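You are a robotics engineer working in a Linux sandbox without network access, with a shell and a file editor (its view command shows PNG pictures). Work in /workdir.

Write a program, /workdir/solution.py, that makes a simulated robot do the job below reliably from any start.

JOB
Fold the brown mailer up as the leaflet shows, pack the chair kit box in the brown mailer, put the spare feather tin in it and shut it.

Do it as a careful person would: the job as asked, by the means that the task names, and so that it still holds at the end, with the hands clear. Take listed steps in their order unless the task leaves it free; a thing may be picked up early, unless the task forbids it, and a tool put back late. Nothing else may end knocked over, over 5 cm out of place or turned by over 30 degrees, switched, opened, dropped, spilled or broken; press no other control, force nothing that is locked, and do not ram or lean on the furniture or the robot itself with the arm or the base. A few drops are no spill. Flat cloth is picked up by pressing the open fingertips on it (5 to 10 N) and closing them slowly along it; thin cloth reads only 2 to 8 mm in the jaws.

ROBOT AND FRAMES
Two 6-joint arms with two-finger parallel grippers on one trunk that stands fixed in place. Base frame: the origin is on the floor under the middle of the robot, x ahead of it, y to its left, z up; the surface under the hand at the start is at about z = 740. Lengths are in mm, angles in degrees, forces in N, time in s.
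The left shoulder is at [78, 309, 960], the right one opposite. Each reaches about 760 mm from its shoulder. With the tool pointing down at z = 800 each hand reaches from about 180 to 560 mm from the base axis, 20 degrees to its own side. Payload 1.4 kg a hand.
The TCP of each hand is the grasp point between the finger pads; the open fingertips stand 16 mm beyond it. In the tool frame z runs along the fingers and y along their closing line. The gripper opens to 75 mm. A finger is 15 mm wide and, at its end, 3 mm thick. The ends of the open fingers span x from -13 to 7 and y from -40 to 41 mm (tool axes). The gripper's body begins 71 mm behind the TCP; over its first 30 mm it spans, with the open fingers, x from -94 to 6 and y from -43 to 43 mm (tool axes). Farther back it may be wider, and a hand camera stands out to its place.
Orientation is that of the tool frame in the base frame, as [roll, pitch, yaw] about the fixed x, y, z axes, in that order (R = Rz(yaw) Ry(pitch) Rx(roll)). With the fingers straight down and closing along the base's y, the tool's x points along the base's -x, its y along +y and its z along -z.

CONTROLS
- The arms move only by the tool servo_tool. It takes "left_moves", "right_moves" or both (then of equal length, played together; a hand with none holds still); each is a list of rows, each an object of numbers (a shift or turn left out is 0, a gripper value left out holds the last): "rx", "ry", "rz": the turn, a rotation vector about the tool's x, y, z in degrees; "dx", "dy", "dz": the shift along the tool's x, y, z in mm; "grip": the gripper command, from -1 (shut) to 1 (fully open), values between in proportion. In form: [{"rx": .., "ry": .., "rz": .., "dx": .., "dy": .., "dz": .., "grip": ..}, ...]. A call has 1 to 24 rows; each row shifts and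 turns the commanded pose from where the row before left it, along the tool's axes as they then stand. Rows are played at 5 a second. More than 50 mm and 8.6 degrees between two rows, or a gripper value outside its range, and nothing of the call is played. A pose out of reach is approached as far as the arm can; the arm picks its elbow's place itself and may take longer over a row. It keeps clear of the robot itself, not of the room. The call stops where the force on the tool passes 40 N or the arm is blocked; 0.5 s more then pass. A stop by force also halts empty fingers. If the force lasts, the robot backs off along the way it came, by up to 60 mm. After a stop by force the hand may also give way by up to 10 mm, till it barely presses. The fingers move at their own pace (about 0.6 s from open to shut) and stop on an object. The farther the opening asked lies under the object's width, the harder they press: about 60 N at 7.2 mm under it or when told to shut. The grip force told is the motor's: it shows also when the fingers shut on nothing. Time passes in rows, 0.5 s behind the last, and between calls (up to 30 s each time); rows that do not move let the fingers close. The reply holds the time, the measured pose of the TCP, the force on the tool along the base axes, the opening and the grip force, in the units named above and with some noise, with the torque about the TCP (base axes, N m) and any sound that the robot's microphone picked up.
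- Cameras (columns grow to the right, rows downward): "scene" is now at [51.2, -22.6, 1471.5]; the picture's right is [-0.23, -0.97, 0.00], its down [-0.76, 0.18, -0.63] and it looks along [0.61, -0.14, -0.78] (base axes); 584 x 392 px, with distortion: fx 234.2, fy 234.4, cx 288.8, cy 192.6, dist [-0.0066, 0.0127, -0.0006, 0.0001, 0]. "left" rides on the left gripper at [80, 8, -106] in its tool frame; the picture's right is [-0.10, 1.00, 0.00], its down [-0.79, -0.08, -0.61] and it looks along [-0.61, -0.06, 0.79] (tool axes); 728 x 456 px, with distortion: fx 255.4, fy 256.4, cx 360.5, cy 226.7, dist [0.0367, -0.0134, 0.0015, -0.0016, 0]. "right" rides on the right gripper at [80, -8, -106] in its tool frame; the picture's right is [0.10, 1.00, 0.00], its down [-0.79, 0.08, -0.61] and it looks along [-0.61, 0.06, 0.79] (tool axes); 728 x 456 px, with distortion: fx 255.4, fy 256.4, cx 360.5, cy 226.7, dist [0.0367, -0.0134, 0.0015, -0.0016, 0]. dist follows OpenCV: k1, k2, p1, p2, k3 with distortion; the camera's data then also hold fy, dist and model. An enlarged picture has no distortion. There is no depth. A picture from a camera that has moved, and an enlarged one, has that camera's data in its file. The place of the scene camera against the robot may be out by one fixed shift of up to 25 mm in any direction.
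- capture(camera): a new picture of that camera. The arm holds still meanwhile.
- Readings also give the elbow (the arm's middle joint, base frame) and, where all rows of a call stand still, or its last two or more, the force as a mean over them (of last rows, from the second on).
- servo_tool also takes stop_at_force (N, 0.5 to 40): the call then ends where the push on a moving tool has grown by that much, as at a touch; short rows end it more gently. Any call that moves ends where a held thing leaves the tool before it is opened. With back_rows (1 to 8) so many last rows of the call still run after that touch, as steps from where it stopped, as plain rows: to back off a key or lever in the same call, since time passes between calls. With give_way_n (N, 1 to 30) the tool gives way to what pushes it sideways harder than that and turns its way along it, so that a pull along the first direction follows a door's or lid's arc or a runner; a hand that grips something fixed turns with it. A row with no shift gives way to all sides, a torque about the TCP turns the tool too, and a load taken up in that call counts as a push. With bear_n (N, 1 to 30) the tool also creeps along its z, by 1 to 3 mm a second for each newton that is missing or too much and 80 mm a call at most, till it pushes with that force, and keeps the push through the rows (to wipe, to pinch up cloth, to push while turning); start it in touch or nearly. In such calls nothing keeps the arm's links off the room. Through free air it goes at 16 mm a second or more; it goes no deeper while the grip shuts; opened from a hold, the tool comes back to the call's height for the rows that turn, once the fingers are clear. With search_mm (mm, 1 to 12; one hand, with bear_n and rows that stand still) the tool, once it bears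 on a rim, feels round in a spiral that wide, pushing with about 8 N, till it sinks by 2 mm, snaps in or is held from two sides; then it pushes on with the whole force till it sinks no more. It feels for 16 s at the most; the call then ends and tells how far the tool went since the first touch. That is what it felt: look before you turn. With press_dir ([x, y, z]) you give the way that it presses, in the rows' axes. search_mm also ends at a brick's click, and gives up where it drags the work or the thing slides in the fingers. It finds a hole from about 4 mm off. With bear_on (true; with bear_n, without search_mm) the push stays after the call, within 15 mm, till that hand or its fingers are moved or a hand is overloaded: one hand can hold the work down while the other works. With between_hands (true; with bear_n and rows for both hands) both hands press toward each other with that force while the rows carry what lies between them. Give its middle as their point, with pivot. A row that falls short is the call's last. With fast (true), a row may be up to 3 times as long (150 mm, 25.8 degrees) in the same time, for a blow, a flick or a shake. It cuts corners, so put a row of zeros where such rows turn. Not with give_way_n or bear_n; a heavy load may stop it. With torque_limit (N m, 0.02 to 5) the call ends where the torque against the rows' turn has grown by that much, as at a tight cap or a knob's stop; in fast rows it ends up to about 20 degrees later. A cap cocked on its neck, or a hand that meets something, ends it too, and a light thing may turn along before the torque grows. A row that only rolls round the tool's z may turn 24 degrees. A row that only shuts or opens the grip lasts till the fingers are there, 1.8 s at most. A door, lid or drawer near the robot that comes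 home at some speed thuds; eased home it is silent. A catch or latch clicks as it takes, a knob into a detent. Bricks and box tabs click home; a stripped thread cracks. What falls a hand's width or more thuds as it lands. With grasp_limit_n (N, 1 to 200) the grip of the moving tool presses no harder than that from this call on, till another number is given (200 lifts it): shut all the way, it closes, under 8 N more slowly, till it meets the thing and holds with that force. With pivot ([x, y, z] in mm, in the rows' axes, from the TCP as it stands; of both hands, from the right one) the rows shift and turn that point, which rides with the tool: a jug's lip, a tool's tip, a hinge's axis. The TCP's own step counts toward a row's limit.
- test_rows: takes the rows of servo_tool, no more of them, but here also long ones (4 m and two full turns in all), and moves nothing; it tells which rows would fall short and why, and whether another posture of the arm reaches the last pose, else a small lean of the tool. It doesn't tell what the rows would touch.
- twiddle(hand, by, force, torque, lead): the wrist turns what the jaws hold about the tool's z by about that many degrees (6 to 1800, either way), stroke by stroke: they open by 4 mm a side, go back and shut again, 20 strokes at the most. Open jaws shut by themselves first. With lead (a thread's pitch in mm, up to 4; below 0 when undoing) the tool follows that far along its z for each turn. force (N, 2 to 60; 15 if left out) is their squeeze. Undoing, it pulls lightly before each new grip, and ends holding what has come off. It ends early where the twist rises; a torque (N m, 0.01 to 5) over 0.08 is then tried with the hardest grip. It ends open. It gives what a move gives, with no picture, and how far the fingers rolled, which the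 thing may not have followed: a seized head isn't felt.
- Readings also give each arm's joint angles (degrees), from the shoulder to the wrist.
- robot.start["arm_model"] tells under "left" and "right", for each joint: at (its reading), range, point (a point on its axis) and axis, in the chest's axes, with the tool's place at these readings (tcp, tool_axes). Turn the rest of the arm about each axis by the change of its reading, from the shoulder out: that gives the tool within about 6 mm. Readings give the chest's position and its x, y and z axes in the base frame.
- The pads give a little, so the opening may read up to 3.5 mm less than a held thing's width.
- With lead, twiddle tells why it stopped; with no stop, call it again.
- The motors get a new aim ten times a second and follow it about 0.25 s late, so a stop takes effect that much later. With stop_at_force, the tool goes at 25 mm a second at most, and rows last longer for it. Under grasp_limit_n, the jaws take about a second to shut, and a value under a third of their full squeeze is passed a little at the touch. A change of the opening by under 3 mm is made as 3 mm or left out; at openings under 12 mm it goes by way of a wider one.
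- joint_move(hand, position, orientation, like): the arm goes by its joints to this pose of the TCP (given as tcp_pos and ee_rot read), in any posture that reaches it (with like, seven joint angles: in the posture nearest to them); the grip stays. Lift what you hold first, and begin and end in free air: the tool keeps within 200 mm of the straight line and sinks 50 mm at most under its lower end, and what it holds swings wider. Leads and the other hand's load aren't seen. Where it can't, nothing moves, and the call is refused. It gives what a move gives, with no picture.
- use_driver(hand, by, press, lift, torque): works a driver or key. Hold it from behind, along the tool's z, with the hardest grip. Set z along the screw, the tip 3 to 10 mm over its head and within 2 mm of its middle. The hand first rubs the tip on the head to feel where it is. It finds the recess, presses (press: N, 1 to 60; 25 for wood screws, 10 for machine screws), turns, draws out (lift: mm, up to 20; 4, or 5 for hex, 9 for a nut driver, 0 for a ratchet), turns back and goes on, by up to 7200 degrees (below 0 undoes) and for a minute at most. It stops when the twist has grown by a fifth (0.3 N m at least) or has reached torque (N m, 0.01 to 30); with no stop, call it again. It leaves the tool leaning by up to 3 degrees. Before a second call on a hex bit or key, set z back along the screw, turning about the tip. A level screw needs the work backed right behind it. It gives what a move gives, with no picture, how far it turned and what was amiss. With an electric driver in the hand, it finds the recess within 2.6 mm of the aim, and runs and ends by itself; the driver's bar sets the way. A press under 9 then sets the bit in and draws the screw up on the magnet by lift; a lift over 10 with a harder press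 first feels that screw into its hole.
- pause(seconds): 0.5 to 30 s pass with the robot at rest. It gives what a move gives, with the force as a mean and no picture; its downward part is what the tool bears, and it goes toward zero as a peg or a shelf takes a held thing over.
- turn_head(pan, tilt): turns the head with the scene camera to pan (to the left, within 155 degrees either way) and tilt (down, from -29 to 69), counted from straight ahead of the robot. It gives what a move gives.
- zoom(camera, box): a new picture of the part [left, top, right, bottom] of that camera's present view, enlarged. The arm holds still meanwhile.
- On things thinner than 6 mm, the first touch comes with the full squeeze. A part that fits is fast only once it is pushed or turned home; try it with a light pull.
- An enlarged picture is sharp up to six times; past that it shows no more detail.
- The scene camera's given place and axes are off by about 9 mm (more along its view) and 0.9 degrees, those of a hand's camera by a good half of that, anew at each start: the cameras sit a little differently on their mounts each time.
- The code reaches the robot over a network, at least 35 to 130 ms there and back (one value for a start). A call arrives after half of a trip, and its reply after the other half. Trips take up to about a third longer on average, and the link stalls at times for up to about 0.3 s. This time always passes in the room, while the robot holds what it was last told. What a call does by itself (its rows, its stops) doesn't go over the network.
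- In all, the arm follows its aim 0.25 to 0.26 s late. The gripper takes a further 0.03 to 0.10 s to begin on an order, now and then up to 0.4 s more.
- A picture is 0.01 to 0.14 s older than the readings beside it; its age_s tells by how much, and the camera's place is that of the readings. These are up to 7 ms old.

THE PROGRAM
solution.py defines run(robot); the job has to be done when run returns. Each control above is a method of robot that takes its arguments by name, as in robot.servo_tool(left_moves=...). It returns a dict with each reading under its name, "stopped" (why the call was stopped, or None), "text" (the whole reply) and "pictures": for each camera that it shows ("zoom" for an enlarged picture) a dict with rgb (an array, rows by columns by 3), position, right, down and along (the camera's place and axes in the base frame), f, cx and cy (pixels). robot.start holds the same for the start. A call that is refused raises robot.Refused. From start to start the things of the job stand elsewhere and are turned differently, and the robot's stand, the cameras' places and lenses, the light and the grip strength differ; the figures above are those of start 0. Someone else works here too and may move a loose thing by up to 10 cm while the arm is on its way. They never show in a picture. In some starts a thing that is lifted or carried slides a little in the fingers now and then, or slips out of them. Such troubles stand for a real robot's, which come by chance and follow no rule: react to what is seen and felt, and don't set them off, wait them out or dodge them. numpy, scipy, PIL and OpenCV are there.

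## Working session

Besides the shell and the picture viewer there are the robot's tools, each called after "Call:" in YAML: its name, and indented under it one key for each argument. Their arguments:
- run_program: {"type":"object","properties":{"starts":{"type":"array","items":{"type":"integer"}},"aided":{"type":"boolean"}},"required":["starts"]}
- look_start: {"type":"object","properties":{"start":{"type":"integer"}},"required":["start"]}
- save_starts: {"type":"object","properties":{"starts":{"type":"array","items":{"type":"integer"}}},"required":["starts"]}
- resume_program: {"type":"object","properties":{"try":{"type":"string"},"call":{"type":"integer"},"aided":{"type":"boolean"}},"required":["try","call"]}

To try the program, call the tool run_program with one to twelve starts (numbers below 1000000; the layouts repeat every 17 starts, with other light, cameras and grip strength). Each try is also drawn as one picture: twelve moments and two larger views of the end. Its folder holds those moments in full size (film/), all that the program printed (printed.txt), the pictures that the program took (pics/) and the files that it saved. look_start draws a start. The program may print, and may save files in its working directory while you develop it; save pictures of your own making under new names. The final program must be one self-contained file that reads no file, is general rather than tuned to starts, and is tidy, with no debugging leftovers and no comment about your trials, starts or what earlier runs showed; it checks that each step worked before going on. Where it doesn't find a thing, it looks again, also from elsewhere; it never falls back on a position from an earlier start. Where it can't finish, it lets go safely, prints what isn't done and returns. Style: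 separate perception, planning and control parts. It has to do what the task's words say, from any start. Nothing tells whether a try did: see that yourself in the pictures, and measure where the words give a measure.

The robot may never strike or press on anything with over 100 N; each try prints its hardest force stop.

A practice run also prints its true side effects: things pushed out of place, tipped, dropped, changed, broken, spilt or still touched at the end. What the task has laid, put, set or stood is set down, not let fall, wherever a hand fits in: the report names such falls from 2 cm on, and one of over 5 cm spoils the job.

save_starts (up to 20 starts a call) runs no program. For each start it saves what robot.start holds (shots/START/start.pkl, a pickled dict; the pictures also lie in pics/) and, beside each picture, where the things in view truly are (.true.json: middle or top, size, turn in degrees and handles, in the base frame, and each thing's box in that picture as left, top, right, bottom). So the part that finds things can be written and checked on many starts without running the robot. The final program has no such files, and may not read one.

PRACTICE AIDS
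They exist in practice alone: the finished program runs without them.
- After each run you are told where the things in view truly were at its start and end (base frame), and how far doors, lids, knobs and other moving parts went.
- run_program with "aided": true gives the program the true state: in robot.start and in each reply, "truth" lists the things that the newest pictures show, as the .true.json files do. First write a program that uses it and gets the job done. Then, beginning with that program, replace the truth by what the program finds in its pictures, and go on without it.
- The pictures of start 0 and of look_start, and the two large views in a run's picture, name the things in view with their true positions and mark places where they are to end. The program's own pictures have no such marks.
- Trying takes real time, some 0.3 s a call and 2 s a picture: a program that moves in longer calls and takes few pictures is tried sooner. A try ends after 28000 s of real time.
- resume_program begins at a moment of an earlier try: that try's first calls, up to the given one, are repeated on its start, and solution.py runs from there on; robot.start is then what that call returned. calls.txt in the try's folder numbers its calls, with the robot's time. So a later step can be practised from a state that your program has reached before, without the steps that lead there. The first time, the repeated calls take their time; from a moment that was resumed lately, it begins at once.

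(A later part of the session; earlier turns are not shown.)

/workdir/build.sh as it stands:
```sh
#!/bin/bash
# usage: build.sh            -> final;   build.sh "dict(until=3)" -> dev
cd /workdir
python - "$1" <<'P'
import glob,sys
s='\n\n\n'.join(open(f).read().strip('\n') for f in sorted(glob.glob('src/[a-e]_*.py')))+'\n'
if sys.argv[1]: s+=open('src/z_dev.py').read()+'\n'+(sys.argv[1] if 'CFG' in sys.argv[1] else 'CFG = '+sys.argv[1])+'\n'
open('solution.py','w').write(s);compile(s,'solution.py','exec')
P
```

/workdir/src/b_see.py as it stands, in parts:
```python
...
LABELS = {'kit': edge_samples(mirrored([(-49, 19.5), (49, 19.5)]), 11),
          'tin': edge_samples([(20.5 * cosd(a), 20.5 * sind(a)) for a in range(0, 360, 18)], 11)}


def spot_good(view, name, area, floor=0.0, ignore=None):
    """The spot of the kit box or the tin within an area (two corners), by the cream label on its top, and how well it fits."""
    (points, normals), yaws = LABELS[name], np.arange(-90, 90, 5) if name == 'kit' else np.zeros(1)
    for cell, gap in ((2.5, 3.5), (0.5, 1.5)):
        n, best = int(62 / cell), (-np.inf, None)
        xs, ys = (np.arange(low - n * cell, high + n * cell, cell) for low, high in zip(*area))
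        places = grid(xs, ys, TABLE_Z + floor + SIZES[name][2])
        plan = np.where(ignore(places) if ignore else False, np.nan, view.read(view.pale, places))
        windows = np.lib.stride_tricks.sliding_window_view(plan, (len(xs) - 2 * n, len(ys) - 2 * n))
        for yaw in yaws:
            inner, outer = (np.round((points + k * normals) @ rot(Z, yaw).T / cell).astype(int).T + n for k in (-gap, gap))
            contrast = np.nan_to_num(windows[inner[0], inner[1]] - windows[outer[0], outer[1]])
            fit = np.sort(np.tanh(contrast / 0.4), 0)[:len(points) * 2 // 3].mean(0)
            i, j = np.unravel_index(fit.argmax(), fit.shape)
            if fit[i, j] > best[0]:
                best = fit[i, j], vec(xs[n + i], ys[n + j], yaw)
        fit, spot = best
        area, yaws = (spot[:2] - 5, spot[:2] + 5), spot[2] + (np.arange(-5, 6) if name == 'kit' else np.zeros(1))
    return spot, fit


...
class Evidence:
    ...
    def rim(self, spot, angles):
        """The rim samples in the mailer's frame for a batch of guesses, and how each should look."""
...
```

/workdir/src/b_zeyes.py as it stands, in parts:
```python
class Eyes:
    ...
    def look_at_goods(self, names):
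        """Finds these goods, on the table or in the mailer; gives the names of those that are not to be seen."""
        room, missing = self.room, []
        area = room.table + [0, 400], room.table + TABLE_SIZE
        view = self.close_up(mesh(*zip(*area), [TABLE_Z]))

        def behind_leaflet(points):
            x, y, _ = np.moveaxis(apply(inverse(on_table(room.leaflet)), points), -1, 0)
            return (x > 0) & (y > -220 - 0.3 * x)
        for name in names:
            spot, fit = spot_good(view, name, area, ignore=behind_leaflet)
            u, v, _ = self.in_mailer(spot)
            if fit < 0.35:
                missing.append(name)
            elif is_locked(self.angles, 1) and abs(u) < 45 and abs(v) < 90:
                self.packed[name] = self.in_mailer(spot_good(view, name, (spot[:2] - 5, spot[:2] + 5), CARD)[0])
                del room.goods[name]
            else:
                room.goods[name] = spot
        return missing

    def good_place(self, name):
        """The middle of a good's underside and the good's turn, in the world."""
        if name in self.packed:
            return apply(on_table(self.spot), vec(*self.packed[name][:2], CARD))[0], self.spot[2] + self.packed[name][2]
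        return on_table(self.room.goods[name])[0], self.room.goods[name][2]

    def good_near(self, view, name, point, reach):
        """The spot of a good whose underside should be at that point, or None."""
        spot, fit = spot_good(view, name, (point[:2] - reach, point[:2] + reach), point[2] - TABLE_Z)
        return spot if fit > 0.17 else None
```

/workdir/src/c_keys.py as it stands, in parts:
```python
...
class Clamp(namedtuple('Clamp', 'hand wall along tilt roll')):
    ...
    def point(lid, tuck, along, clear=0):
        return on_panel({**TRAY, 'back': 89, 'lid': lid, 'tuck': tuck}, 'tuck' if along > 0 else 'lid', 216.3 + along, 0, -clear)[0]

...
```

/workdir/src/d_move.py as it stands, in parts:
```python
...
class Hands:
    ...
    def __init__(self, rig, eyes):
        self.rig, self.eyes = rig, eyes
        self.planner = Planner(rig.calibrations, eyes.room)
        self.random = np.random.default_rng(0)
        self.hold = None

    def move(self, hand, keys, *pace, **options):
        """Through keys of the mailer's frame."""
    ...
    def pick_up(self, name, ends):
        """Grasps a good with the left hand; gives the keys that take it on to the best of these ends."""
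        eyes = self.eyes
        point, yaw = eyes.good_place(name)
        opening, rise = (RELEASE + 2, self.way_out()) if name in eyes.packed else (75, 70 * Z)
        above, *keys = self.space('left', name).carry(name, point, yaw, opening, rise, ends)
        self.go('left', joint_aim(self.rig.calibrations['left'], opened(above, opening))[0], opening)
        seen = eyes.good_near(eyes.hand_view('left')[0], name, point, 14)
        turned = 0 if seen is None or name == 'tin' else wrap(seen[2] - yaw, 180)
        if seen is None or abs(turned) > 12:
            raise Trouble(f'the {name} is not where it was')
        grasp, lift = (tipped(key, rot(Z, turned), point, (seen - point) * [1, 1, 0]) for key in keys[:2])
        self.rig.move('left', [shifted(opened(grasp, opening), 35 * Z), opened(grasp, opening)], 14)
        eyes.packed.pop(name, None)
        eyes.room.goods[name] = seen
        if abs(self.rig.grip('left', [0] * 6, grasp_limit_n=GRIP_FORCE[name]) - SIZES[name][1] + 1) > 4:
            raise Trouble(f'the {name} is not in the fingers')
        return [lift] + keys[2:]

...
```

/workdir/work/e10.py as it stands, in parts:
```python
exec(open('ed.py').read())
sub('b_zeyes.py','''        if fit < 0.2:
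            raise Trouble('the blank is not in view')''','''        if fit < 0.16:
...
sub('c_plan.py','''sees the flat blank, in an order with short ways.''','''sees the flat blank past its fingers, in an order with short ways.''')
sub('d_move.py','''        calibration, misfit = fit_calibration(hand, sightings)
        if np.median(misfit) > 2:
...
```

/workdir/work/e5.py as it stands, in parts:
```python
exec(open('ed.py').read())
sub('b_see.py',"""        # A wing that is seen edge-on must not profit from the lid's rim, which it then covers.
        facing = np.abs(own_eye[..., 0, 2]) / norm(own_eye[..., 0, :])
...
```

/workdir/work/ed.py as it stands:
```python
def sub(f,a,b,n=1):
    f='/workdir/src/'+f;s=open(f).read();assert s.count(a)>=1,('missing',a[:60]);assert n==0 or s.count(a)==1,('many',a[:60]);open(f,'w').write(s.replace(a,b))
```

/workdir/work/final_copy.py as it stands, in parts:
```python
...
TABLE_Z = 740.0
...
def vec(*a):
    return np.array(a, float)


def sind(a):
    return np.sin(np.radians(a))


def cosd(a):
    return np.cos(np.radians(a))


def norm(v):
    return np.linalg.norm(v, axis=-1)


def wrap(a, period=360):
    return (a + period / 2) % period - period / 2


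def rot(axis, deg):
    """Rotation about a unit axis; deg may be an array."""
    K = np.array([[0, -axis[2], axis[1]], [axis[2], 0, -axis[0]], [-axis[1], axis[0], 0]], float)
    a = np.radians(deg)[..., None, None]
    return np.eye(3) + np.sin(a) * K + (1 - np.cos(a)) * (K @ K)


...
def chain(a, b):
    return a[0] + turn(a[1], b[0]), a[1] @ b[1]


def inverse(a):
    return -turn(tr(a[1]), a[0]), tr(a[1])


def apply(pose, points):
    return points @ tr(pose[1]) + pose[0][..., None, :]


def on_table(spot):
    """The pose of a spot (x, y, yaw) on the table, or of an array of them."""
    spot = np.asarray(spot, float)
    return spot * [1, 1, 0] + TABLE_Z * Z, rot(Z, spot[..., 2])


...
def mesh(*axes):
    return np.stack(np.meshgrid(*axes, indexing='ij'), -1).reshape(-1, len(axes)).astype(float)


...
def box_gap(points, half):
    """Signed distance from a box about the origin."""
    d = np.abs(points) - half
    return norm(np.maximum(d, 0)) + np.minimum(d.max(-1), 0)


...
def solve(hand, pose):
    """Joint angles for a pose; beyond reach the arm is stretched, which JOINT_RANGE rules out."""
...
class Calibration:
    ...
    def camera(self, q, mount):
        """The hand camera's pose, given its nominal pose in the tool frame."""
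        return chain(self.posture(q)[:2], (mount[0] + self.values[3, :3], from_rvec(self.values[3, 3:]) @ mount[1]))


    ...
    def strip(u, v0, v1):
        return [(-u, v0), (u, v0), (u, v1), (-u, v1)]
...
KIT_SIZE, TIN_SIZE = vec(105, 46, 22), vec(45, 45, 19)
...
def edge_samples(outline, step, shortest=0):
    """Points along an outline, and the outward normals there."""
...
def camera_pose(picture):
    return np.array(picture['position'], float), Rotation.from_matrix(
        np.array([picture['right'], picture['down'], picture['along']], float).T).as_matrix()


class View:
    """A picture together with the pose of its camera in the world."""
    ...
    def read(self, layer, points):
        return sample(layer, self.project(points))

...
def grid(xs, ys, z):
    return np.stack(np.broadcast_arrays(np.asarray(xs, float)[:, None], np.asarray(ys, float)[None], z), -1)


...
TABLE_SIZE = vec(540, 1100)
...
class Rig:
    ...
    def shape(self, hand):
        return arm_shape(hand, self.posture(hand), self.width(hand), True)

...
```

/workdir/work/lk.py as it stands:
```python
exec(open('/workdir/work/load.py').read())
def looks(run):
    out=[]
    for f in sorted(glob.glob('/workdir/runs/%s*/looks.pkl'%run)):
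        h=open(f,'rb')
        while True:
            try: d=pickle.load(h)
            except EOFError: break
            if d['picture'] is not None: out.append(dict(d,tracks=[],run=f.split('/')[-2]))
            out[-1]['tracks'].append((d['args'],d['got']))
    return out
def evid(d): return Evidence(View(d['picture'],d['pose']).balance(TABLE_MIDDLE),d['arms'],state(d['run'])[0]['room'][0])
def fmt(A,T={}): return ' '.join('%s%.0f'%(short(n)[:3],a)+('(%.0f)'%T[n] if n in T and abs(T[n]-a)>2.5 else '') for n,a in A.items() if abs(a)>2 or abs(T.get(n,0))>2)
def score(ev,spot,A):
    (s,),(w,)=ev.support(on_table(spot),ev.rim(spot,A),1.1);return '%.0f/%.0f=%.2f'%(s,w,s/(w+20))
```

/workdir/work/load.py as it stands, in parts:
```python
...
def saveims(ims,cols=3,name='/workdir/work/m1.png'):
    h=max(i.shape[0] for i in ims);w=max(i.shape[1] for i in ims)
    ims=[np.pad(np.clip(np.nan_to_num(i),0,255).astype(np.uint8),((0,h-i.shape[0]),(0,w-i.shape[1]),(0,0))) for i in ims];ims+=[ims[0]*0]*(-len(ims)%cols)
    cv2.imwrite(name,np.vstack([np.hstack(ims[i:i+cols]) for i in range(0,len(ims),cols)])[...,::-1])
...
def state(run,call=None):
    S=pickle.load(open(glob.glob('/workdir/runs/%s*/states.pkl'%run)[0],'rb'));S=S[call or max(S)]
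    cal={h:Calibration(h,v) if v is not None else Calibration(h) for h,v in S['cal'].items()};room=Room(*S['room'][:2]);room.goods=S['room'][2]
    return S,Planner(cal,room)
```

Call:
run_program:
  starts: [83,84]
  aided: false

```text
start 83: the program ran to its end; ended at 938 s after 387 calls; force stops 0; side effects: none; picture: runs/120_start83/film.png
truly, at the start (base frame, mm): brown mailer middle [264.0, -251.0, 741.0], turned -67.0 degrees; chair kit box middle [335.0, 213.0, 751.0], turned 108.0 degrees; brown mailer inside top [268.0, -250.0, 743.0], turned -67.0 degrees; spare feather tin middle [201.0, 95.0, 749.0], turned -12.0 degrees; brown mailer front wall middle [187.0, -284.0, 741.0], turned to 0.0 degrees (shut 90.0, open 0.0); brown mailer back wall middle [341.0, -218.0, 741.0], turned to -0.0 degrees (shut 90.0, open 0.0); brown mailer right outer wall middle [318.0, -376.0, 741.0], turned to -0.0 degrees (shut 90.0, open 0.0); brown mailer right front ear middle [237.0, -396.0, 741.0], turned to -0.0 degrees (shut 90.0, open 0.0); brown mailer right back ear middle [389.0, -331.0, 741.0], turned to 0.0 degrees (shut 90.0, open 0.0); brown mailer left inner wall middle [182.0, -61.0, 741.0], turned to -0.0 degrees (shut 90.0, open 0.0); brown mailer right wall top middle [333.0, -409.0, 741.0], turned to -0.0 degrees (shut 90.0, open 0.0); brown mailer left back ear middle [291.0, -106.0, 741.0], turned to 0.0 degrees (shut 90.0, open 0.0); brown mailer left lid wing middle [370.0, -79.0, 741.0], turned to 0.0 degrees (shut 90.0, open 0.0); brown mailer left wall top middle [196.0, -93.0, 741.0], turned to -0.0 degrees (shut 90.0, open 0.0); brown mailer left outer wall middle [210.0, -126.0, 741.0], turned to -0.0 degrees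 (shut 90.0, open 0.0); brown mailer right inner wall middle [346.0, -441.0, 741.0], turned to -0.0 degrees (shut 90.0, open 0.0)
truly, at the end (base frame, mm): brown mailer middle [353.0, -53.0, 741.0], turned -73.0 degrees; chair kit box middle [357.0, -76.0, 754.0], turned 107.0 degrees; spare feather tin middle [334.0, -1.0, 752.0], turned -58.0 degrees
truly, parts that move: brown mailer front wall turns from 90 (shut) to 0 (open) degrees: 0 at the start, 0 to 131.3 on the way, 89.2 at the end; brown mailer back wall turns from 90 (shut) to 0 (open) degrees: -0 at the start, -0.1 to 158.8 on the way, 91.2 at the end; brown mailer right outer wall turns from 90 (shut) to 0 (open) degrees: -0 at the start, -0 to 90.4 on the way, 89.6 at the end; brown mailer right front ear turns from 90 (shut) to 0 (open) degrees: -0 at the start, -0.1 to 151.2 on the way, 89.5 at the end; brown mailer right back ear turns from 90 (shut) to 0 (open) degrees: 0 at the start, -64.6 to 150 on the way, 89.5 at the end; brown mailer left inner wall turns from 90 (shut) to 0 (open) degrees: -0 at the start, -0 to 111 on the way, 98 at the end; brown mailer right wall top turns from 90 (shut) to 0 (open) degrees: -0 at the start, -0.1 to 98.2 on the way, 81.4 at the end; brown mailer left back ear turns from 90 (shut) to 0 (open) degrees: 0 at the start, -64.6 to 146.4 on the way, 89.5 at the end
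The mailer is folded, packed and shut.

start 84: the program ran to its end; ended at 781 s after 310 calls; force stops 0; side effects: none; picture: runs/120_start84/film.png
truly, at the start (base frame, mm): brown mailer middle [348.0, -336.0, 741.0], turned -46.0 degrees; chair kit box middle [364.0, 134.0, 751.0], turned -43.0 degrees; brown mailer inside top [351.0, -334.0, 743.0], turned -46.0 degrees; spare feather tin middle [375.0, 30.0, 749.0], turned -55.0 degrees; brown mailer front wall middle [287.0, -394.0, 741.0], turned to 0.0 degrees (shut 90.0, open 0.0); brown mailer right outer wall middle [441.0, -435.0, 741.0], turned to -0.0 degrees (shut 90.0, open 0.0); brown mailer right front ear middle [372.0, -482.0, 741.0], turned to -0.0 degrees (shut 90.0, open 0.0); brown mailer back wall middle [409.0, -278.0, 741.0], turned to -0.0 degrees (shut 90.0, open 0.0); brown mailer right wall top middle [466.0, -461.0, 741.0], turned to -0.0 degrees (shut 90.0, open 0.0); brown mailer right back ear middle [492.0, -368.0, 741.0], turned to 0.0 degrees (shut 90.0, open 0.0); brown mailer right inner wall middle [490.0, -486.0, 741.0], turned to -0.0 degrees (shut 90.0, open 0.0); brown mailer left front ear middle [203.0, -304.0, 741.0], turned to -0.0 degrees (shut 90.0, open 0.0); brown mailer left outer wall middle [254.0, -238.0, 741.0], turned to -0.0 degrees (shut 90.0, open 0.0); brown mailer left back ear middle [323.0, -191.0, 741.0], turned to 0.0 degrees (shut 90.0, open 0.0); brown mailer lid middle [468.0, -222.0, 741.0], turned to -0.0 degrees (shut 90.0, open 0.0); brown mailer right lid wing middle [548.0, -306.0, 741.0], turned to 0.0 degrees (shut 90.0, open 0.0)
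truly, at the end (base frame, mm): brown mailer middle [365.0, -86.0, 741.0], turned -56.0 degrees; chair kit box middle [378.0, -107.0, 754.0], turned -57.0 degrees; brown mailer inside top [368.0, -84.0, 743.0], turned -56.0 degrees; spare feather tin middle [280.0, 199.0, 749.0], turned -55.0 degrees; brown mailer right wall top middle [420.0, -170.0, 807.0], turned to 83.6 degrees (shut 90.0, open 0.0)
truly, parts that move: brown mailer front wall turns from 90 (shut) to 0 (open) degrees: 0 at the start, 0 to 135.5 on the way, 89.4 at the end; brown mailer right outer wall turns from 90 (shut) to 0 (open) degrees: -0 at the start, -0 to 90.4 on the way, 89.6 at the end; brown mailer right front ear turns from 90 (shut) to 0 (open) degrees: -0 at the start, -1.4 to 151.5 on the way, 89.4 at the end; brown mailer back wall turns from 90 (shut) to 0 (open) degrees: -0 at the start, -0.2 to 160.1 on the way, 89.2 at the end; brown mailer right wall top turns from 90 (shut) to 0 (open) degrees: -0 at the start, -0.1 to 98.2 on the way, 83.6 at the end; brown mailer right back ear turns from 90 (shut) to 0 (open) degrees: 0 at the start, -69.3 to 148.1 on the way, 89.4 at the end; brown mailer right inner wall turns from 90 (shut) to 0 (open) degrees: -0 at the start, -0 to 108.6 on the way, 95.7 at the end; brown mailer left front ear turns from 90 (shut) to 0 (open) degrees: -0 at the start, -1.4 to 142.1 on the way, 89.4 at the end
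Trouble in the step "pack the tin": the tin is not where it was
Trouble in the step "pack the tin": the tin is not where it was
Trouble in the step "pack the tin": the tin is not where it was
Trouble in the step "pack the tin": the tin is not where it was
Trouble in the step "pack the tin": the tin is not where it was
Not done: pack the tin; fold the left wing in; fold the right wing in; shut the lid
```

```bash
cd /workdir; ls runs/120_start84 runs/120_start84/pics | tail -22; grep -n "capture.*left" runs/120_start84/calls.txt | tail -9 | cut -c1-100
```

```text
340_zoom.json
340_zoom.png
342_zoom.json
342_zoom.png
343_zoom.json
343_zoom.png
345_left.json
345_left.png
347_zoom.json
347_zoom.png
349_zoom.json
349_zoom.png
350_zoom.json
350_zoom.png
353_left.json
353_left.png
355_zoom.json
355_zoom.png
357_zoom.json
357_zoom.png
358_zoom.json
358_zoom.png
```

```bash
cd /workdir; python -c "
import cv2,numpy as np
a=cv2.imread('runs/120_start84/pics/353_left.png');b=cv2.imread('runs/120_start84/pics/350_zoom.png');b=cv2.resize(b,(int(b.shape[1]*456/b.shape[0]),456))
cv2.imwrite('work/m1.png',np.hstack([a,b]))"; tail -12 runs/120_start84/calls.txt | cut -c1-140
```

```text
299 748.9 s servo_tool
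300 749.0 s zoom
301 756.2 s servo_tool
302 756.3 s zoom
303 758.5 s zoom
304 768.8 s servo_tool
305 768.8 s capture
306 771.4 s servo_tool
307 771.5 s zoom
308 778.7 s servo_tool
309 778.8 s zoom
310 781.0 s zoom
```

View /workdir/work/m1.png

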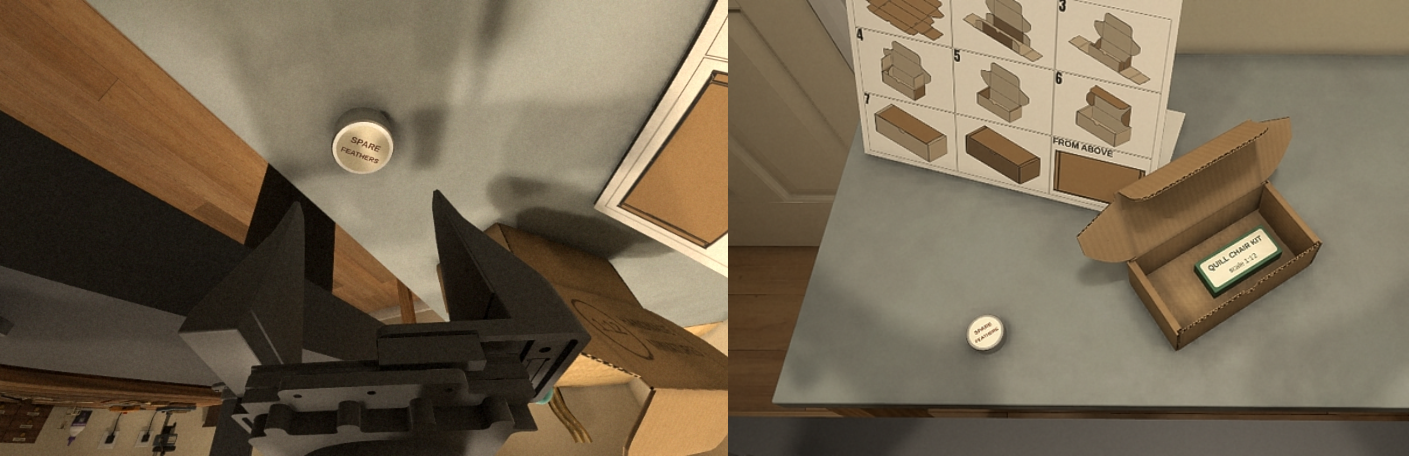

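```bash
cd /workdir/work; cat > hc.py <<'P'
exec(open('lk.py').read())
from PIL import Image
def pic(f):
    d=json.load(open(f[:-4]+'.json'));d['rgb']=np.array(Image.open(f).convert('RGB'));return d
def handviews(pattern):
    out=[]
    for f in sorted(glob.glob('/workdir/runs/%s*/dev.txt'%pattern)):
        run=f.split('/')[-2];L=open(f).read().split('\n')
        G=[b for a,b in zip(L,L[1:]) if b.strip().startswith('good') and 'pick_up' in a]
        if not G: continue
        S,P=state(run);files=sorted(glob.glob('/workdir/runs/%s/pics/*_left.png'%run))[-len(G):]
        for g,fn in zip(G,files):
            p=pic(fn);w=g.split();q=solve('left',chain(camera_pose(p),inverse(S['mounts']['left'])))
            m=re.search(r'\[(.*?)\] (-?[\d.]+)(?: e\[(.*?)\])?',g);s=vec(*m[1].split());e=vec(*m[3].split()) if m[3] else s*np.nan
            out.append(dict(run=run,name=w[2],view=View(p,P.calibrations['left'].camera(q,S['mounts']['left'])),spot=s,fit=float(m[2]),e=e))
    return out
def bad84():
    st=[pic('/workdir/runs/120_start84/pics/000_left.png')] if False else None
    out=[]
    for fn in sorted(glob.glob('/workdir/runs/120_start84/pics/*_left.png'))[-5:]:
        p=pic(fn);out.append(dict(run='84',name='tin',view=View(p,camera_pose(p)),spot=vec(280,199,0),fit=0,e=vec(0,0,0)))
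    return out
P
cat > t5.py <<'P'
exec(open('hc.py').read())
D=handviews('109')+handviews('112')+handviews('119')+bad84()
pickle.dump([dict(d,view=(d['view'].picture,d['view'].pose)) for d in D],open('hc.pkl','wb'))
ims=[]
for n in('kit','tin'): print(n,' '.join('%.2f'%d['fit'] for d in D if d['name']==n))
for d in D:
    if d['name']=='tin':
        s=d['spot']-np.nan_to_num(d['e']);ims.append(cv2.resize(d['view'].read(d['view'].rgb,grid(s[0]+np.arange(-45,45,.75),s[1]+np.arange(-45,45,.75),TABLE_Z+19)),(120,120)))
saveims(ims,11)
P
timeout 300 python t5.py
```

```text
kit 0.93 0.95 0.92 0.91 0.94 0.93 0.92 0.96 0.88 0.93 0.89 0.88 0.93 0.94 0.94 0.08 0.94 0.94 0.93 0.91 0.93 0.93 0.90
tin 0.76 0.88 0.82 0.77 0.86 0.81 0.85 0.83 0.88 0.84 0.89 0.85 0.69 0.87 0.84 0.45 0.49 0.69 0.86 0.65 0.82 0.32 0.76 0.78 0.72 0.00 0.00 0.00 0.00 0.00
```

View /workdir/work/m1.png

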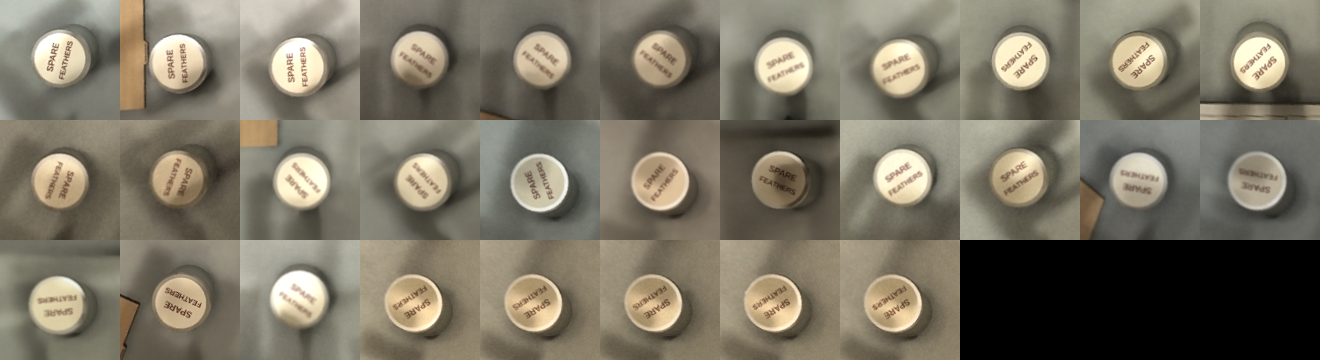

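```bash
cd /workdir/work; python - <<'P'
exec(open('ed.py').read())
sub('b_see.py',"""          'tin': edge_samples([(20.5 * cosd(a), 20.5 * sind(a)) for a in range(0, 360, 18)], 11)}
""","""          'tin': edge_samples([(20.5 * cosd(a), 20.5 * sind(a)) for a in range(0, 360, 18)], 11)}
# The tin's metal rim may be darker or brighter than its label, so the step to the dark is at either edge of the rim.
RIMS = {'kit': (0,), 'tin': (0, 2.3)}
""")
sub('b_see.py',"""            inner, outer = (np.round((points + k * normals) @ rot(Z, yaw).T / cell).astype(int).T + n for k in (-gap, gap))
            contrast = np.nan_to_num(windows[inner[0], inner[1]] - windows[outer[0], outer[1]])
""","""            def ring(offset):
                rows, columns, _ = np.round((points + offset * normals) @ rot(Z, yaw).T / cell).astype(int).T + n
                return windows[rows, columns]
            contrast = np.nan_to_num(np.max([ring(rim - gap) - ring(rim + gap) for rim in RIMS[name]], 0))
""")
P
cat > t5.py <<'P'
exec(open('hc.py').read())
D=pickle.load(open('hc.pkl','rb'))
for chan in (2,0):
  for n in('tin',):
    o=[];f=[]
    for d in D:
        if d['name']!=n: continue
        v=View(*d['view']);v.pale=np.log(cv2.GaussianBlur(v.rgb[...,chan],(0,0),.7));t=d['spot']-np.nan_to_num(d['e']);s,fit=spot_good(v,n,(t[:2]-14,t[:2]+14));o.append('%.2f/%.1f'%(fit,norm((s-t)[:2])))
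        f.append(max(spot_good(v,n,(t[:2]-14+k,t[:2]+14+k))[1] for k in mesh((-28,28),(-28,0,28))))
    print(n,chan,' '.join(o),'false',np.round(sorted(f)[-4:],2).tolist())
P
timeout 300 python t5.py; ls | grep -i -E "good|surv" | head
```

```text
tin 2 0.76/1.6 0.89/2.7 0.83/4.9 0.79/1.8 0.87/1.4 0.83/1.1 0.85/4.3 0.85/6.1 0.89/0.5 0.85/1.6 0.90/2.1 0.85/0.7 0.68/2.9 0.87/1.0 0.85/2.2 0.94/2.0 0.89/1.1 0.86/2.5 0.89/3.2 0.67/2.5 0.85/1.0 0.86/2.2 0.84/4.2 0.80/1.0 0.75/2.5 0.74/4.1 0.76/4.3 0.77/4.3 0.77/7.2 0.75/6.9 false [0.1899999976158142, 0.20000000298023224, 0.20000000298023224, 0.2199999988079071]
tin 0 0.80/1.6 0.89/2.5 0.82/4.5 0.84/1.8 0.89/1.4 0.86/0.0 0.87/4.1 0.86/6.1 0.88/0.5 0.87/1.6 0.87/2.1 0.87/0.7 0.74/2.7 0.88/1.0 0.87/2.1 0.95/2.1 0.89/1.1 0.86/2.5 0.88/3.2 0.76/2.5 0.88/2.0 0.88/2.2 0.86/4.2 0.82/1.0 0.79/2.8 0.76/4.1 0.77/4.3 0.78/4.3 0.79/7.2 0.77/7.4 false [0.17000000178813934, 0.1899999976158142, 0.1899999976158142, 0.7699999809265137]
```

```bash
cd /workdir/work; python - <<'P'
exec(open('ed.py').read())
sub('b_zeyes.py',"return spot if fit > 0.17 else None","return spot if fit > 0.3 else None")
sub('d_move.py',"""        turned = 0 if seen is None or name == 'tin' else wrap(seen[2] - yaw, 180)
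""","""        if seen is None and norm(point - self.missed_at) < 5:
            seen = vec(*point[:2], yaw)
        self.missed_at = point if seen is None else np.inf
        turned = 0 if seen is None or name == 'tin' else wrap(seen[2] - yaw, 180)
""")
sub('d_move.py',"""        self.hold = None

    def move(self""","""        self.hold, self.missed_at = None, np.inf

    def move(self""")
sub('d_move.py',"""        \"\"\"Grasps a good with the left hand; gives the keys that take it on to the best of these ends.\"\"\"
""","""        \"\"\"Grasps a good with the left hand; gives the keys that take it on to the best of these ends.

        The hand's camera has the last word on where the good is, unless the scene camera finds it again where that missed it.
        \"\"\"
""")
P
cat > t6.py <<'P'
exec(open('hc.py').read())
from collections import defaultdict
for f in sorted(glob.glob('/workdir/runs/1[01][29]*/dev.txt')):
    run=f.split('/')[-2]
    if int(run[:3])<109: continue
    S,P=state(run);room=P.room;area=room.table+[0,400],room.table+TABLE_SIZE
    L=open(f).read().split('\n');Z_=[pic(x) for x in sorted(glob.glob('/workdir/runs/%s/pics/*_zoom.png'%run))]
    ref=Z_[1];G=[p for p in Z_ if abs(p['f']-ref['f'])<.03*ref['f'] and abs(p['cx']-ref['cx'])<15 and norm(vec(*p['along'])-ref['along'])<.03]
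    def behind(points):
        x, y, _ = np.moveaxis(apply(inverse(on_table(room.leaflet)), points), -1, 0)
        return (x > 0) & (y > -220 - 0.3 * x)
    o=[]
    for p in G[::2]:
        v=View(p,chain(S['fix'],camera_pose(p)));RIMS['tin']=(0,2.3);a,fa=spot_good(v,'tin',area,ignore=behind);RIMS['tin']=(0,);b,fb=spot_good(v,'tin',area,ignore=behind);RIMS['tin']=(0,2.3)
        f2=spot_good(v,'tin',area,ignore=lambda q:behind(q)|(norm(q[...,:2]-a[:2])<28))[1]
        o.append((fa,fb,norm(a-b),f2))
    o=np.array(o);print(run[-7:],len(o),'new min %.2f old min %.2f shift max %.1f second max %.2f'%(o[:,0].min(),o[:,1].min(),o[:,2].max(),o[:,3].max()))
P
timeout 500 python t6.py
```

```text
start41 4 new min 0.77 old min 0.77 shift max 1.5 second max 0.57
start42 6 new min 0.78 old min 0.78 shift max 1.6 second max 0.60
start43 7 new min 0.78 old min 0.75 shift max 1.6 second max 0.60
start44 8 new min 0.83 old min 0.83 shift max 1.6 second max 0.60
start46 6 new min 0.79 old min 0.79 shift max 1.5 second max 0.61
start51 6 new min 0.83 old min 0.83 shift max 1.5 second max 0.63
start52 6 new min 0.83 old min 0.83 shift max 1.0 second max 0.62
start54 4 new min 0.79 old min 0.79 shift max 1.1 second max 0.62
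start55 5 new min 0.82 old min 0.82 shift max 1.6 second max 0.63
start56 6 new min 0.89 old min 0.83 shift max 2.1 second max 0.63
start62 6 new min 0.79 old min 0.79 shift max 0.7 second max 0.61
start64 8 new min 0.81 old min 0.81 shift max 1.6 second max 0.64
start65 5 new min 0.79 old min 0.78 shift max 1.4 second max 0.58
start66 4 new min 0.87 old min 0.77 shift max 1.6 second max 0.62
start68 1 new min 0.81 old min 0.81 shift max 0.0 second max 0.59
start70 1 new min 0.84 old min 0.82 shift max 0.7 second max 0.59
start71 1 new min 0.80 old min 0.80 shift max 0.0 second max 0.60
start74 2 new min 0.81 old min 0.81 shift max 0.5 second max 0.58
start76 1 new min 0.81 old min 0.81 shift max 0.0 second max 0.54
start77 2 new min 0.77 old min 0.72 shift max 1.8 second max 0.57
start81 1 new min 0.84 old min 0.84 shift max 0.0 second max 0.59
start82 1 new min 0.81 old min 0.81 shift max 0.0 second max 0.57
```

```bash
cd /workdir/work; python - <<'P'
exec(open('ed.py').read())
sub('b_zeyes.py',"""        def behind_leaflet(points):
            x, y, _ = np.moveaxis(apply(inverse(on_table(room.leaflet)), points), -1, 0)
            return (x > 0) & (y > -220 - 0.3 * x)
        for name in names:
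            spot, fit = spot_good(view, name, area, ignore=behind_leaflet)
""","""        def misleading(name, points):
            \"\"\"The leaflet, and for the tin also the kit box's label.\"\"\"
            x, y, _ = np.moveaxis(apply(inverse(on_table(room.leaflet)), points), -1, 0)
            ruled_out = (x > 0) & (y > -220 - 0.3 * x)
            if name == 'tin' and 'kit' not in missing:
                middle, yaw = self.good_place('kit')
                ruled_out |= box_gap(((points - middle) @ rot(Z, yaw))[..., :2], KIT_SIZE[:2] / 2) < -3
            return ruled_out
        for name in sorted(names):
            spot, fit = spot_good(view, name, area, ignore=partial(misleading, name))
""")
P
sed -i 's/ignore=lambda q:behind(q)|(norm(q\[...,:2\]-a\[:2\])<28))\[1\]/ignore=lambda q:behind(q)|(norm(q[...,:2]-a[:2])<28)|(box_gap(((q-on_table(k)[0])@rot(Z,k[2]))[...,:2],KIT_SIZE[:2]\/2)<-3))[1]/; s/^        f2=/        k=spot_good(v,"kit",area,ignore=behind)[0];f2=/; s/G\[::2\]/G[::3]/' t6.py; timeout 550 python t6.py | awk '{print $1,$NF}' | paste -sd' '
```

```text
start41 0.35 start42 0.35 start43 0.37 start44 0.31 start46 0.18 start51 0.31 start52 0.38 start54 0.17 start55 0.15 start56 0.12 start62 0.18 start64 0.22 start65 0.12 start66 0.19 start68 0.16 start70 0.20 start71 0.11 start74 0.15 start76 0.30 start77 0.19 start81 0.18 start82 0.07
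```

```bash
cd /workdir; for n in kit tin; do echo $n; cat runs/1{09,12,19}*/dev.txt | awk -v n=$n '$1=="good" && $3==n && prev!~/pick_up/ {for(i=4;i<=NF;i++) if($i~/^-?[01]\.[0-9][0-9]$/) print $i} {prev=$0}' | sort -n | head -12 | paste -sd' '; done
```

```text
kit
0.84 0.85 0.85 0.85 0.86 0.86 0.87 0.87 0.87 0.87 0.87 0.87
tin
0.72 0.72 0.73 0.75 0.75 0.75 0.75 0.76 0.76 0.76 0.77 0.77
```

```bash
cd /workdir; sed -i 's/            if fit < 0.35:/            if fit < 0.5:/' src/b_zeyes.py; grep -n "fit < 0.5" src/b_zeyes.py; ./build.sh "dict(fails=9)"
```

```text
111:            if fit < 0.5:
```

Call:
run_program:
  starts: [85,86,87,88,89,90,91,92,93,94,95,96]
  aided: true

```text
start 85: the program ran to its end; ended at 813 s after 324 calls; force stops 0; side effects: none; picture: runs/121_start85/film.png
truly, at the start (base frame, mm): brown mailer middle [408.0, -193.0, 741.0], turned -100.0 degrees; chair kit box middle [512.0, 184.0, 751.0], turned -18.0 degrees; brown mailer inside top [412.0, -193.0, 743.0], turned -100.0 degrees; spare feather tin middle [347.0, 88.0, 749.0], turned -21.0 degrees; brown mailer front wall middle [326.0, -178.0, 741.0], turned to 0.0 degrees (shut 90.0, open 0.0); brown mailer right front ear middle [306.0, -299.0, 741.0], turned to -0.0 degrees (shut 90.0, open 0.0); brown mailer right outer wall middle [384.0, -327.0, 741.0], turned to -0.0 degrees (shut 90.0, open 0.0); brown mailer right wall top middle [378.0, -362.0, 741.0], turned to -0.0 degrees (shut 90.0, open 0.0); brown mailer right inner wall middle [372.0, -396.0, 741.0], turned to -0.0 degrees (shut 90.0, open 0.0); brown mailer back wall middle [491.0, -208.0, 741.0], turned to -0.0 degrees (shut 90.0, open 0.0); brown mailer left front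 ear middle [349.0, -58.0, 741.0], turned to -0.0 degrees (shut 90.0, open 0.0); brown mailer right back ear middle [468.0, -328.0, 741.0], turned to 0.0 degrees (shut 90.0, open 0.0); brown mailer left outer wall middle [433.0, -59.0, 741.0], turned to -0.0 degrees (shut 90.0, open 0.0); brown mailer left wall top middle [439.0, -24.0, 741.0], turned to -0.0 degrees (shut 90.0, open 0.0); brown mailer left back ear middle [511.0, -87.0, 741.0], turned to 0.0 degrees (shut 90.0, open 0.0); brown mailer lid middle [572.0, -222.0, 741.0], turned to -0.0 degrees (shut 90.0, open 0.0)
truly, at the end (base frame, mm): brown mailer middle [342.0, -50.0, 741.0], turned -75.0 degrees; spare feather tin middle [329.0, 0.0, 752.0], turned -41.0 degrees
truly, parts that move: brown mailer front wall turns from 90 (shut) to 0 (open) degrees: 0 at the start, 0 to 130.9 on the way, 89.2 at the end; brown mailer right front ear turns from 90 (shut) to 0 (open) degrees: -0 at the start, -1.1 to 151.7 on the way, 89.5 at the end; brown mailer right outer wall turns from 90 (shut) to 0 (open) degrees: -0 at the start, -0 to 90.4 on the way, 89.6 at the end; brown mailer right wall top turns from 90 (shut) to 0 (open) degrees: -0 at the start, -0 to 98.2 on the way, 82 at the end; brown mailer right inner wall turns from 90 (shut) to 0 (open) degrees: -0 at the start, -0 to 109.6 on the way, 97.3 at the end; brown mailer back wall turns from 90 (shut) to 0 (open) degrees: -0 at the start, -0.4 to 160.2 on the way, 91.2 at the end; brown mailer left front ear turns from 90 (shut) to 0 (open) degrees: -0 at the start, -0 to 151.5 on the way, 89.5 at the end; brown mailer right back ear turns from 90 (shut) to 0 (open) degrees: 0 at the start, -69.8 to 143.2 on the way, 89.5 at the end
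0 1 2 2 2 2 3 4 5 6 7 8 9 10 11 12 13 14 15 DONE []

start 86: the program ran to its end; ended at 853 s after 341 calls; force stops 0; side effects: none; picture: runs/121_start86/film.png
truly, at the start (base frame, mm): brown mailer middle [457.0, -191.0, 741.0], turned -156.0 degrees; chair kit box middle [481.0, 236.0, 751.0], turned 123.0 degrees; brown mailer inside top [458.0, -195.0, 743.0], turned -156.0 degrees; spare feather tin middle [430.0, 114.0, 749.0], turned -138.0 degrees; brown mailer right front ear middle [311.0, -166.0, 741.0], turned to -0.0 degrees (shut 90.0, open 0.0); brown mailer right outer wall middle [332.0, -247.0, 741.0], turned to -0.0 degrees (shut 90.0, open 0.0); brown mailer right wall top middle [300.0, -261.0, 741.0], turned to -0.0 degrees (shut 90.0, open 0.0); brown mailer front wall middle [422.0, -115.0, 741.0], turned to 0.0 degrees (shut 90.0, open 0.0); brown mailer right inner wall middle [268.0, -276.0, 741.0], turned to -0.0 degrees (shut 90.0, open 0.0); brown mailer right back ear middle [378.0, -317.0, 741.0], turned to 0.0 degrees (shut 90.0, open 0.0); brown mailer back wall middle [491.0, -268.0, 741.0], turned to -0.0 degrees (shut 90.0, open 0.0); brown mailer left front ear middle [535.0, -66.0, 741.0], turned to -0.0 degrees (shut 90.0, open 0.0); brown mailer right lid wing middle [419.0, -390.0, 741.0], turned to 0.0 degrees (shut 90.0, open 0.0); brown mailer left outer wall middle [581.0, -135.0, 741.0], turned to -0.0 degrees (shut 90.0, open 0.0); brown mailer lid middle [525.0, -343.0, 741.0], turned to -0.0 degrees (shut 90.0, open 0.0); brown mailer left back ear middle [602.0, -216.0, 741.0], turned to 0.0 degrees (shut 90.0, open 0.0)
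truly, at the end (base frame, mm): brown mailer middle [365.0, -66.0, 741.0], turned -74.0 degrees; spare feather tin middle [346.0, -15.0, 752.0], turned -154.0 degrees; brown mailer right wall top middle [391.0, -163.0, 807.0], turned to 83.1 degrees (shut 90.0, open 0.0)
truly, parts that move: brown mailer right front ear turns from 90 (shut) to 0 (open) degrees: -0 at the start, -3.1 to 150.5 on the way, 89.4 at the end; brown mailer right outer wall turns from 90 (shut) to 0 (open) degrees: -0 at the start, -0 to 90.4 on the way, 89.6 at the end; brown mailer right wall top turns from 90 (shut) to 0 (open) degrees: -0 at the start, -0.1 to 98.1 on the way, 83.1 at the end; brown mailer front wall turns from 90 (shut) to 0 (open) degrees: 0 at the start, 0 to 137 on the way, 89.2 at the end; brown mailer right inner wall turns from 90 (shut) to 0 (open) degrees: -0 at the start, -0.1 to 109.7 on the way, 96.2 at the end; brown mailer right back ear turns from 90 (shut) to 0 (open) degrees: 0 at the start, -71.1 to 155.8 on the way, 89.4 at the end; brown mailer back wall turns from 90 (shut) to 0 (open) degrees: -0 at the start, -0.1 to 160.6 on the way, 91.2 at the end; brown mailer left front ear turns from 90 (shut) to 0 (open) degrees: -0 at the start, -3.1 to 153.9 on the way, 89.5 at the end
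0 1 2 2 2 3 4 5 6 7 8 9 10 11 12 13 14 15 DONE []

start 87: the program ran to its end; ended at 1009 s after 412 calls; force stops 2, the hardest at 40 N; side effects: none; picture: runs/121_start87/film.png
truly, at the start (base frame, mm): brown mailer middle [306.0, -139.0, 741.0], turned -99.0 degrees; chair kit box middle [374.0, 238.0, 751.0], turned 49.0 degrees; brown mailer inside top [310.0, -140.0, 743.0], turned -99.0 degrees; spare feather tin middle [234.0, 107.0, 749.0], turned 80.0 degrees; brown mailer front wall middle [223.0, -126.0, 741.0], turned to -0.0 degrees (shut 90.0, open 0.0); brown mailer back wall middle [389.0, -152.0, 741.0], turned to -0.0 degrees (shut 90.0, open 0.0); brown mailer right outer wall middle [285.0, -273.0, 741.0], turned to -0.0 degrees (shut 90.0, open 0.0); brown mailer right front ear middle [206.0, -247.0, 742.0], turned to 0.0 degrees (shut 90.0, open 0.0); brown mailer right back ear middle [369.0, -273.0, 742.0], turned to 0.0 degrees (shut 90.0, open 0.0); brown mailer left outer wall middle [327.0, -5.0, 741.0], turned to 0.0 degrees (shut 90.0, open 0.0); brown mailer right wall top middle [280.0, -309.0, 741.0], turned to 0.0 degrees (shut 90.0, open 0.0); brown mailer left front ear middle [243.0, -5.0, 741.0], turned to -0.0 degrees (shut 90.0, open 0.0); brown mailer left back ear middle [406.0, -31.0, 741.0], turned to 0.0 degrees (shut 90.0, open 0.0); brown mailer lid middle [471.0, -165.0, 741.0], turned to -0.0 degrees (shut 90.0, open 0.0); brown mailer left wall top middle [332.0, 31.0, 741.0], turned to 0.0 degrees (shut 90.0, open 0.0); brown mailer right inner wall middle [274.0, -343.0, 742.0], turned to 0.0 degrees (shut 90.0, open 0.0)
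truly, at the end (base frame, mm): brown mailer middle [360.0, -65.0, 741.0], turned -73.0 degrees; spare feather tin middle [343.0, -14.0, 752.0], turned 123.0 degrees; brown mailer right wall top middle [389.0, -161.0, 807.0], turned to 81.7 degrees (shut 90.0, open 0.0)
truly, parts that move: brown mailer front wall turns from 90 (shut) to 0 (open) degrees: -0 at the start, -0 to 129.2 on the way, 89.2 at the end; brown mailer back wall turns from 90 (shut) to 0 (open) degrees: -0 at the start, -0.1 to 160.5 on the way, 91.2 at the end; brown mailer right outer wall turns from 90 (shut) to 0 (open) degrees: -0 at the start, -0 to 90.4 on the way, 89.6 at the end; brown mailer right front ear turns from 90 (shut) to 0 (open) degrees: 0 at the start, -0.1 to 149.5 on the way, 89.5 at the end; brown mailer right back ear turns from 90 (shut) to 0 (open) degrees: 0 at the start, -70.7 to 152.1 on the way, 89.5 at the end; brown mailer left outer wall turns from 90 (shut) to 0 (open) degrees: 0 at the start, -0.1 to 90.4 on the way, 89.6 at the end; brown mailer right wall top turns from 90 (shut) to 0 (open) degrees: 0 at the start, -0.1 to 97.8 on the way, 81.7 at the end; brown mailer left front ear turns from 90 (shut) to 0 (open) degrees: -0 at the start, -0.3 to 150.4 on the way, 89.5 at the end
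0 1 2 Trouble in the step "fold the front wall up": the right hand was stopped: stopped in row 6 (right hand): the force on the tool passed its limit at 40 N (the readings are from after the stop); the commanded pose is now the measured one
2 2 Trouble in the step "fold the front wall up": the right hand was stopped: stopped in row 14 (right hand): the force on the tool passed its limit at 40 N (the readings are from after the stop); the commanded pose is now the measured one
2 2 2 3 4 5 6 7 8 9 10 11 Trouble in the step "pack the kit": the kit is not in the fingers
11 12 13 14 15 DONE []

start 88: the program ran to its end; ended at 1029 s after 400 calls; force stops 0; side effects: none; picture: runs/121_start88/film.png
truly, at the start (base frame, mm): brown mailer middle [274.0, -166.0, 741.0], turned -85.0 degrees; chair kit box middle [263.0, 306.0, 751.0], turned 100.0 degrees; brown mailer inside top [278.0, -165.0, 743.0], turned -85.0 degrees; spare feather tin middle [278.0, 143.0, 749.0], turned -159.0 degrees; brown mailer back wall middle [358.0, -158.0, 741.0], turned to -0.0 degrees (shut 90.0, open 0.0); brown mailer left back ear middle [345.0, -36.0, 741.0], turned to 0.0 degrees (shut 90.0, open 0.0); brown mailer left outer wall middle [262.0, -30.0, 741.0], turned to -0.0 degrees (shut 90.0, open 0.0); brown mailer front wall middle [190.0, -173.0, 741.0], turned to 0.0 degrees (shut 90.0, open 0.0); brown mailer lid middle [440.0, -151.0, 741.0], turned to -0.0 degrees (shut 90.0, open 0.0); brown mailer left wall top middle [259.0, 6.0, 741.0], turned to -0.0 degrees (shut 90.0, open 0.0); brown mailer left lid wing middle [429.0, -36.0, 741.0], turned to 0.0 degrees (shut 90.0, open 0.0); brown mailer left front ear middle [181.0, -51.0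, 741.0], turned to -0.0 degrees (shut 90.0, open 0.0); brown mailer right back ear middle [367.0, -280.0, 741.0], turned to 0.0 degrees (shut 90.0, open 0.0); brown mailer left inner wall middle [255.0, 40.0, 741.0], turned to -0.0 degrees (shut 90.0, open 0.0); brown mailer right outer wall middle [286.0, -301.0, 741.0], turned to -0.0 degrees (shut 90.0, open 0.0); brown mailer right lid wing middle [450.0, -266.0, 741.0], turned to 0.0 degrees (shut 90.0, open 0.0)
truly, at the end (base frame, mm): brown mailer middle [362.0, -64.0, 741.0], turned -72.0 degrees; spare feather tin middle [341.0, -15.0, 752.0], turned -115.0 degrees; brown mailer right wall top middle [394.0, -159.0, 807.0], turned to 84.8 degrees (shut 90.0, open 0.0)
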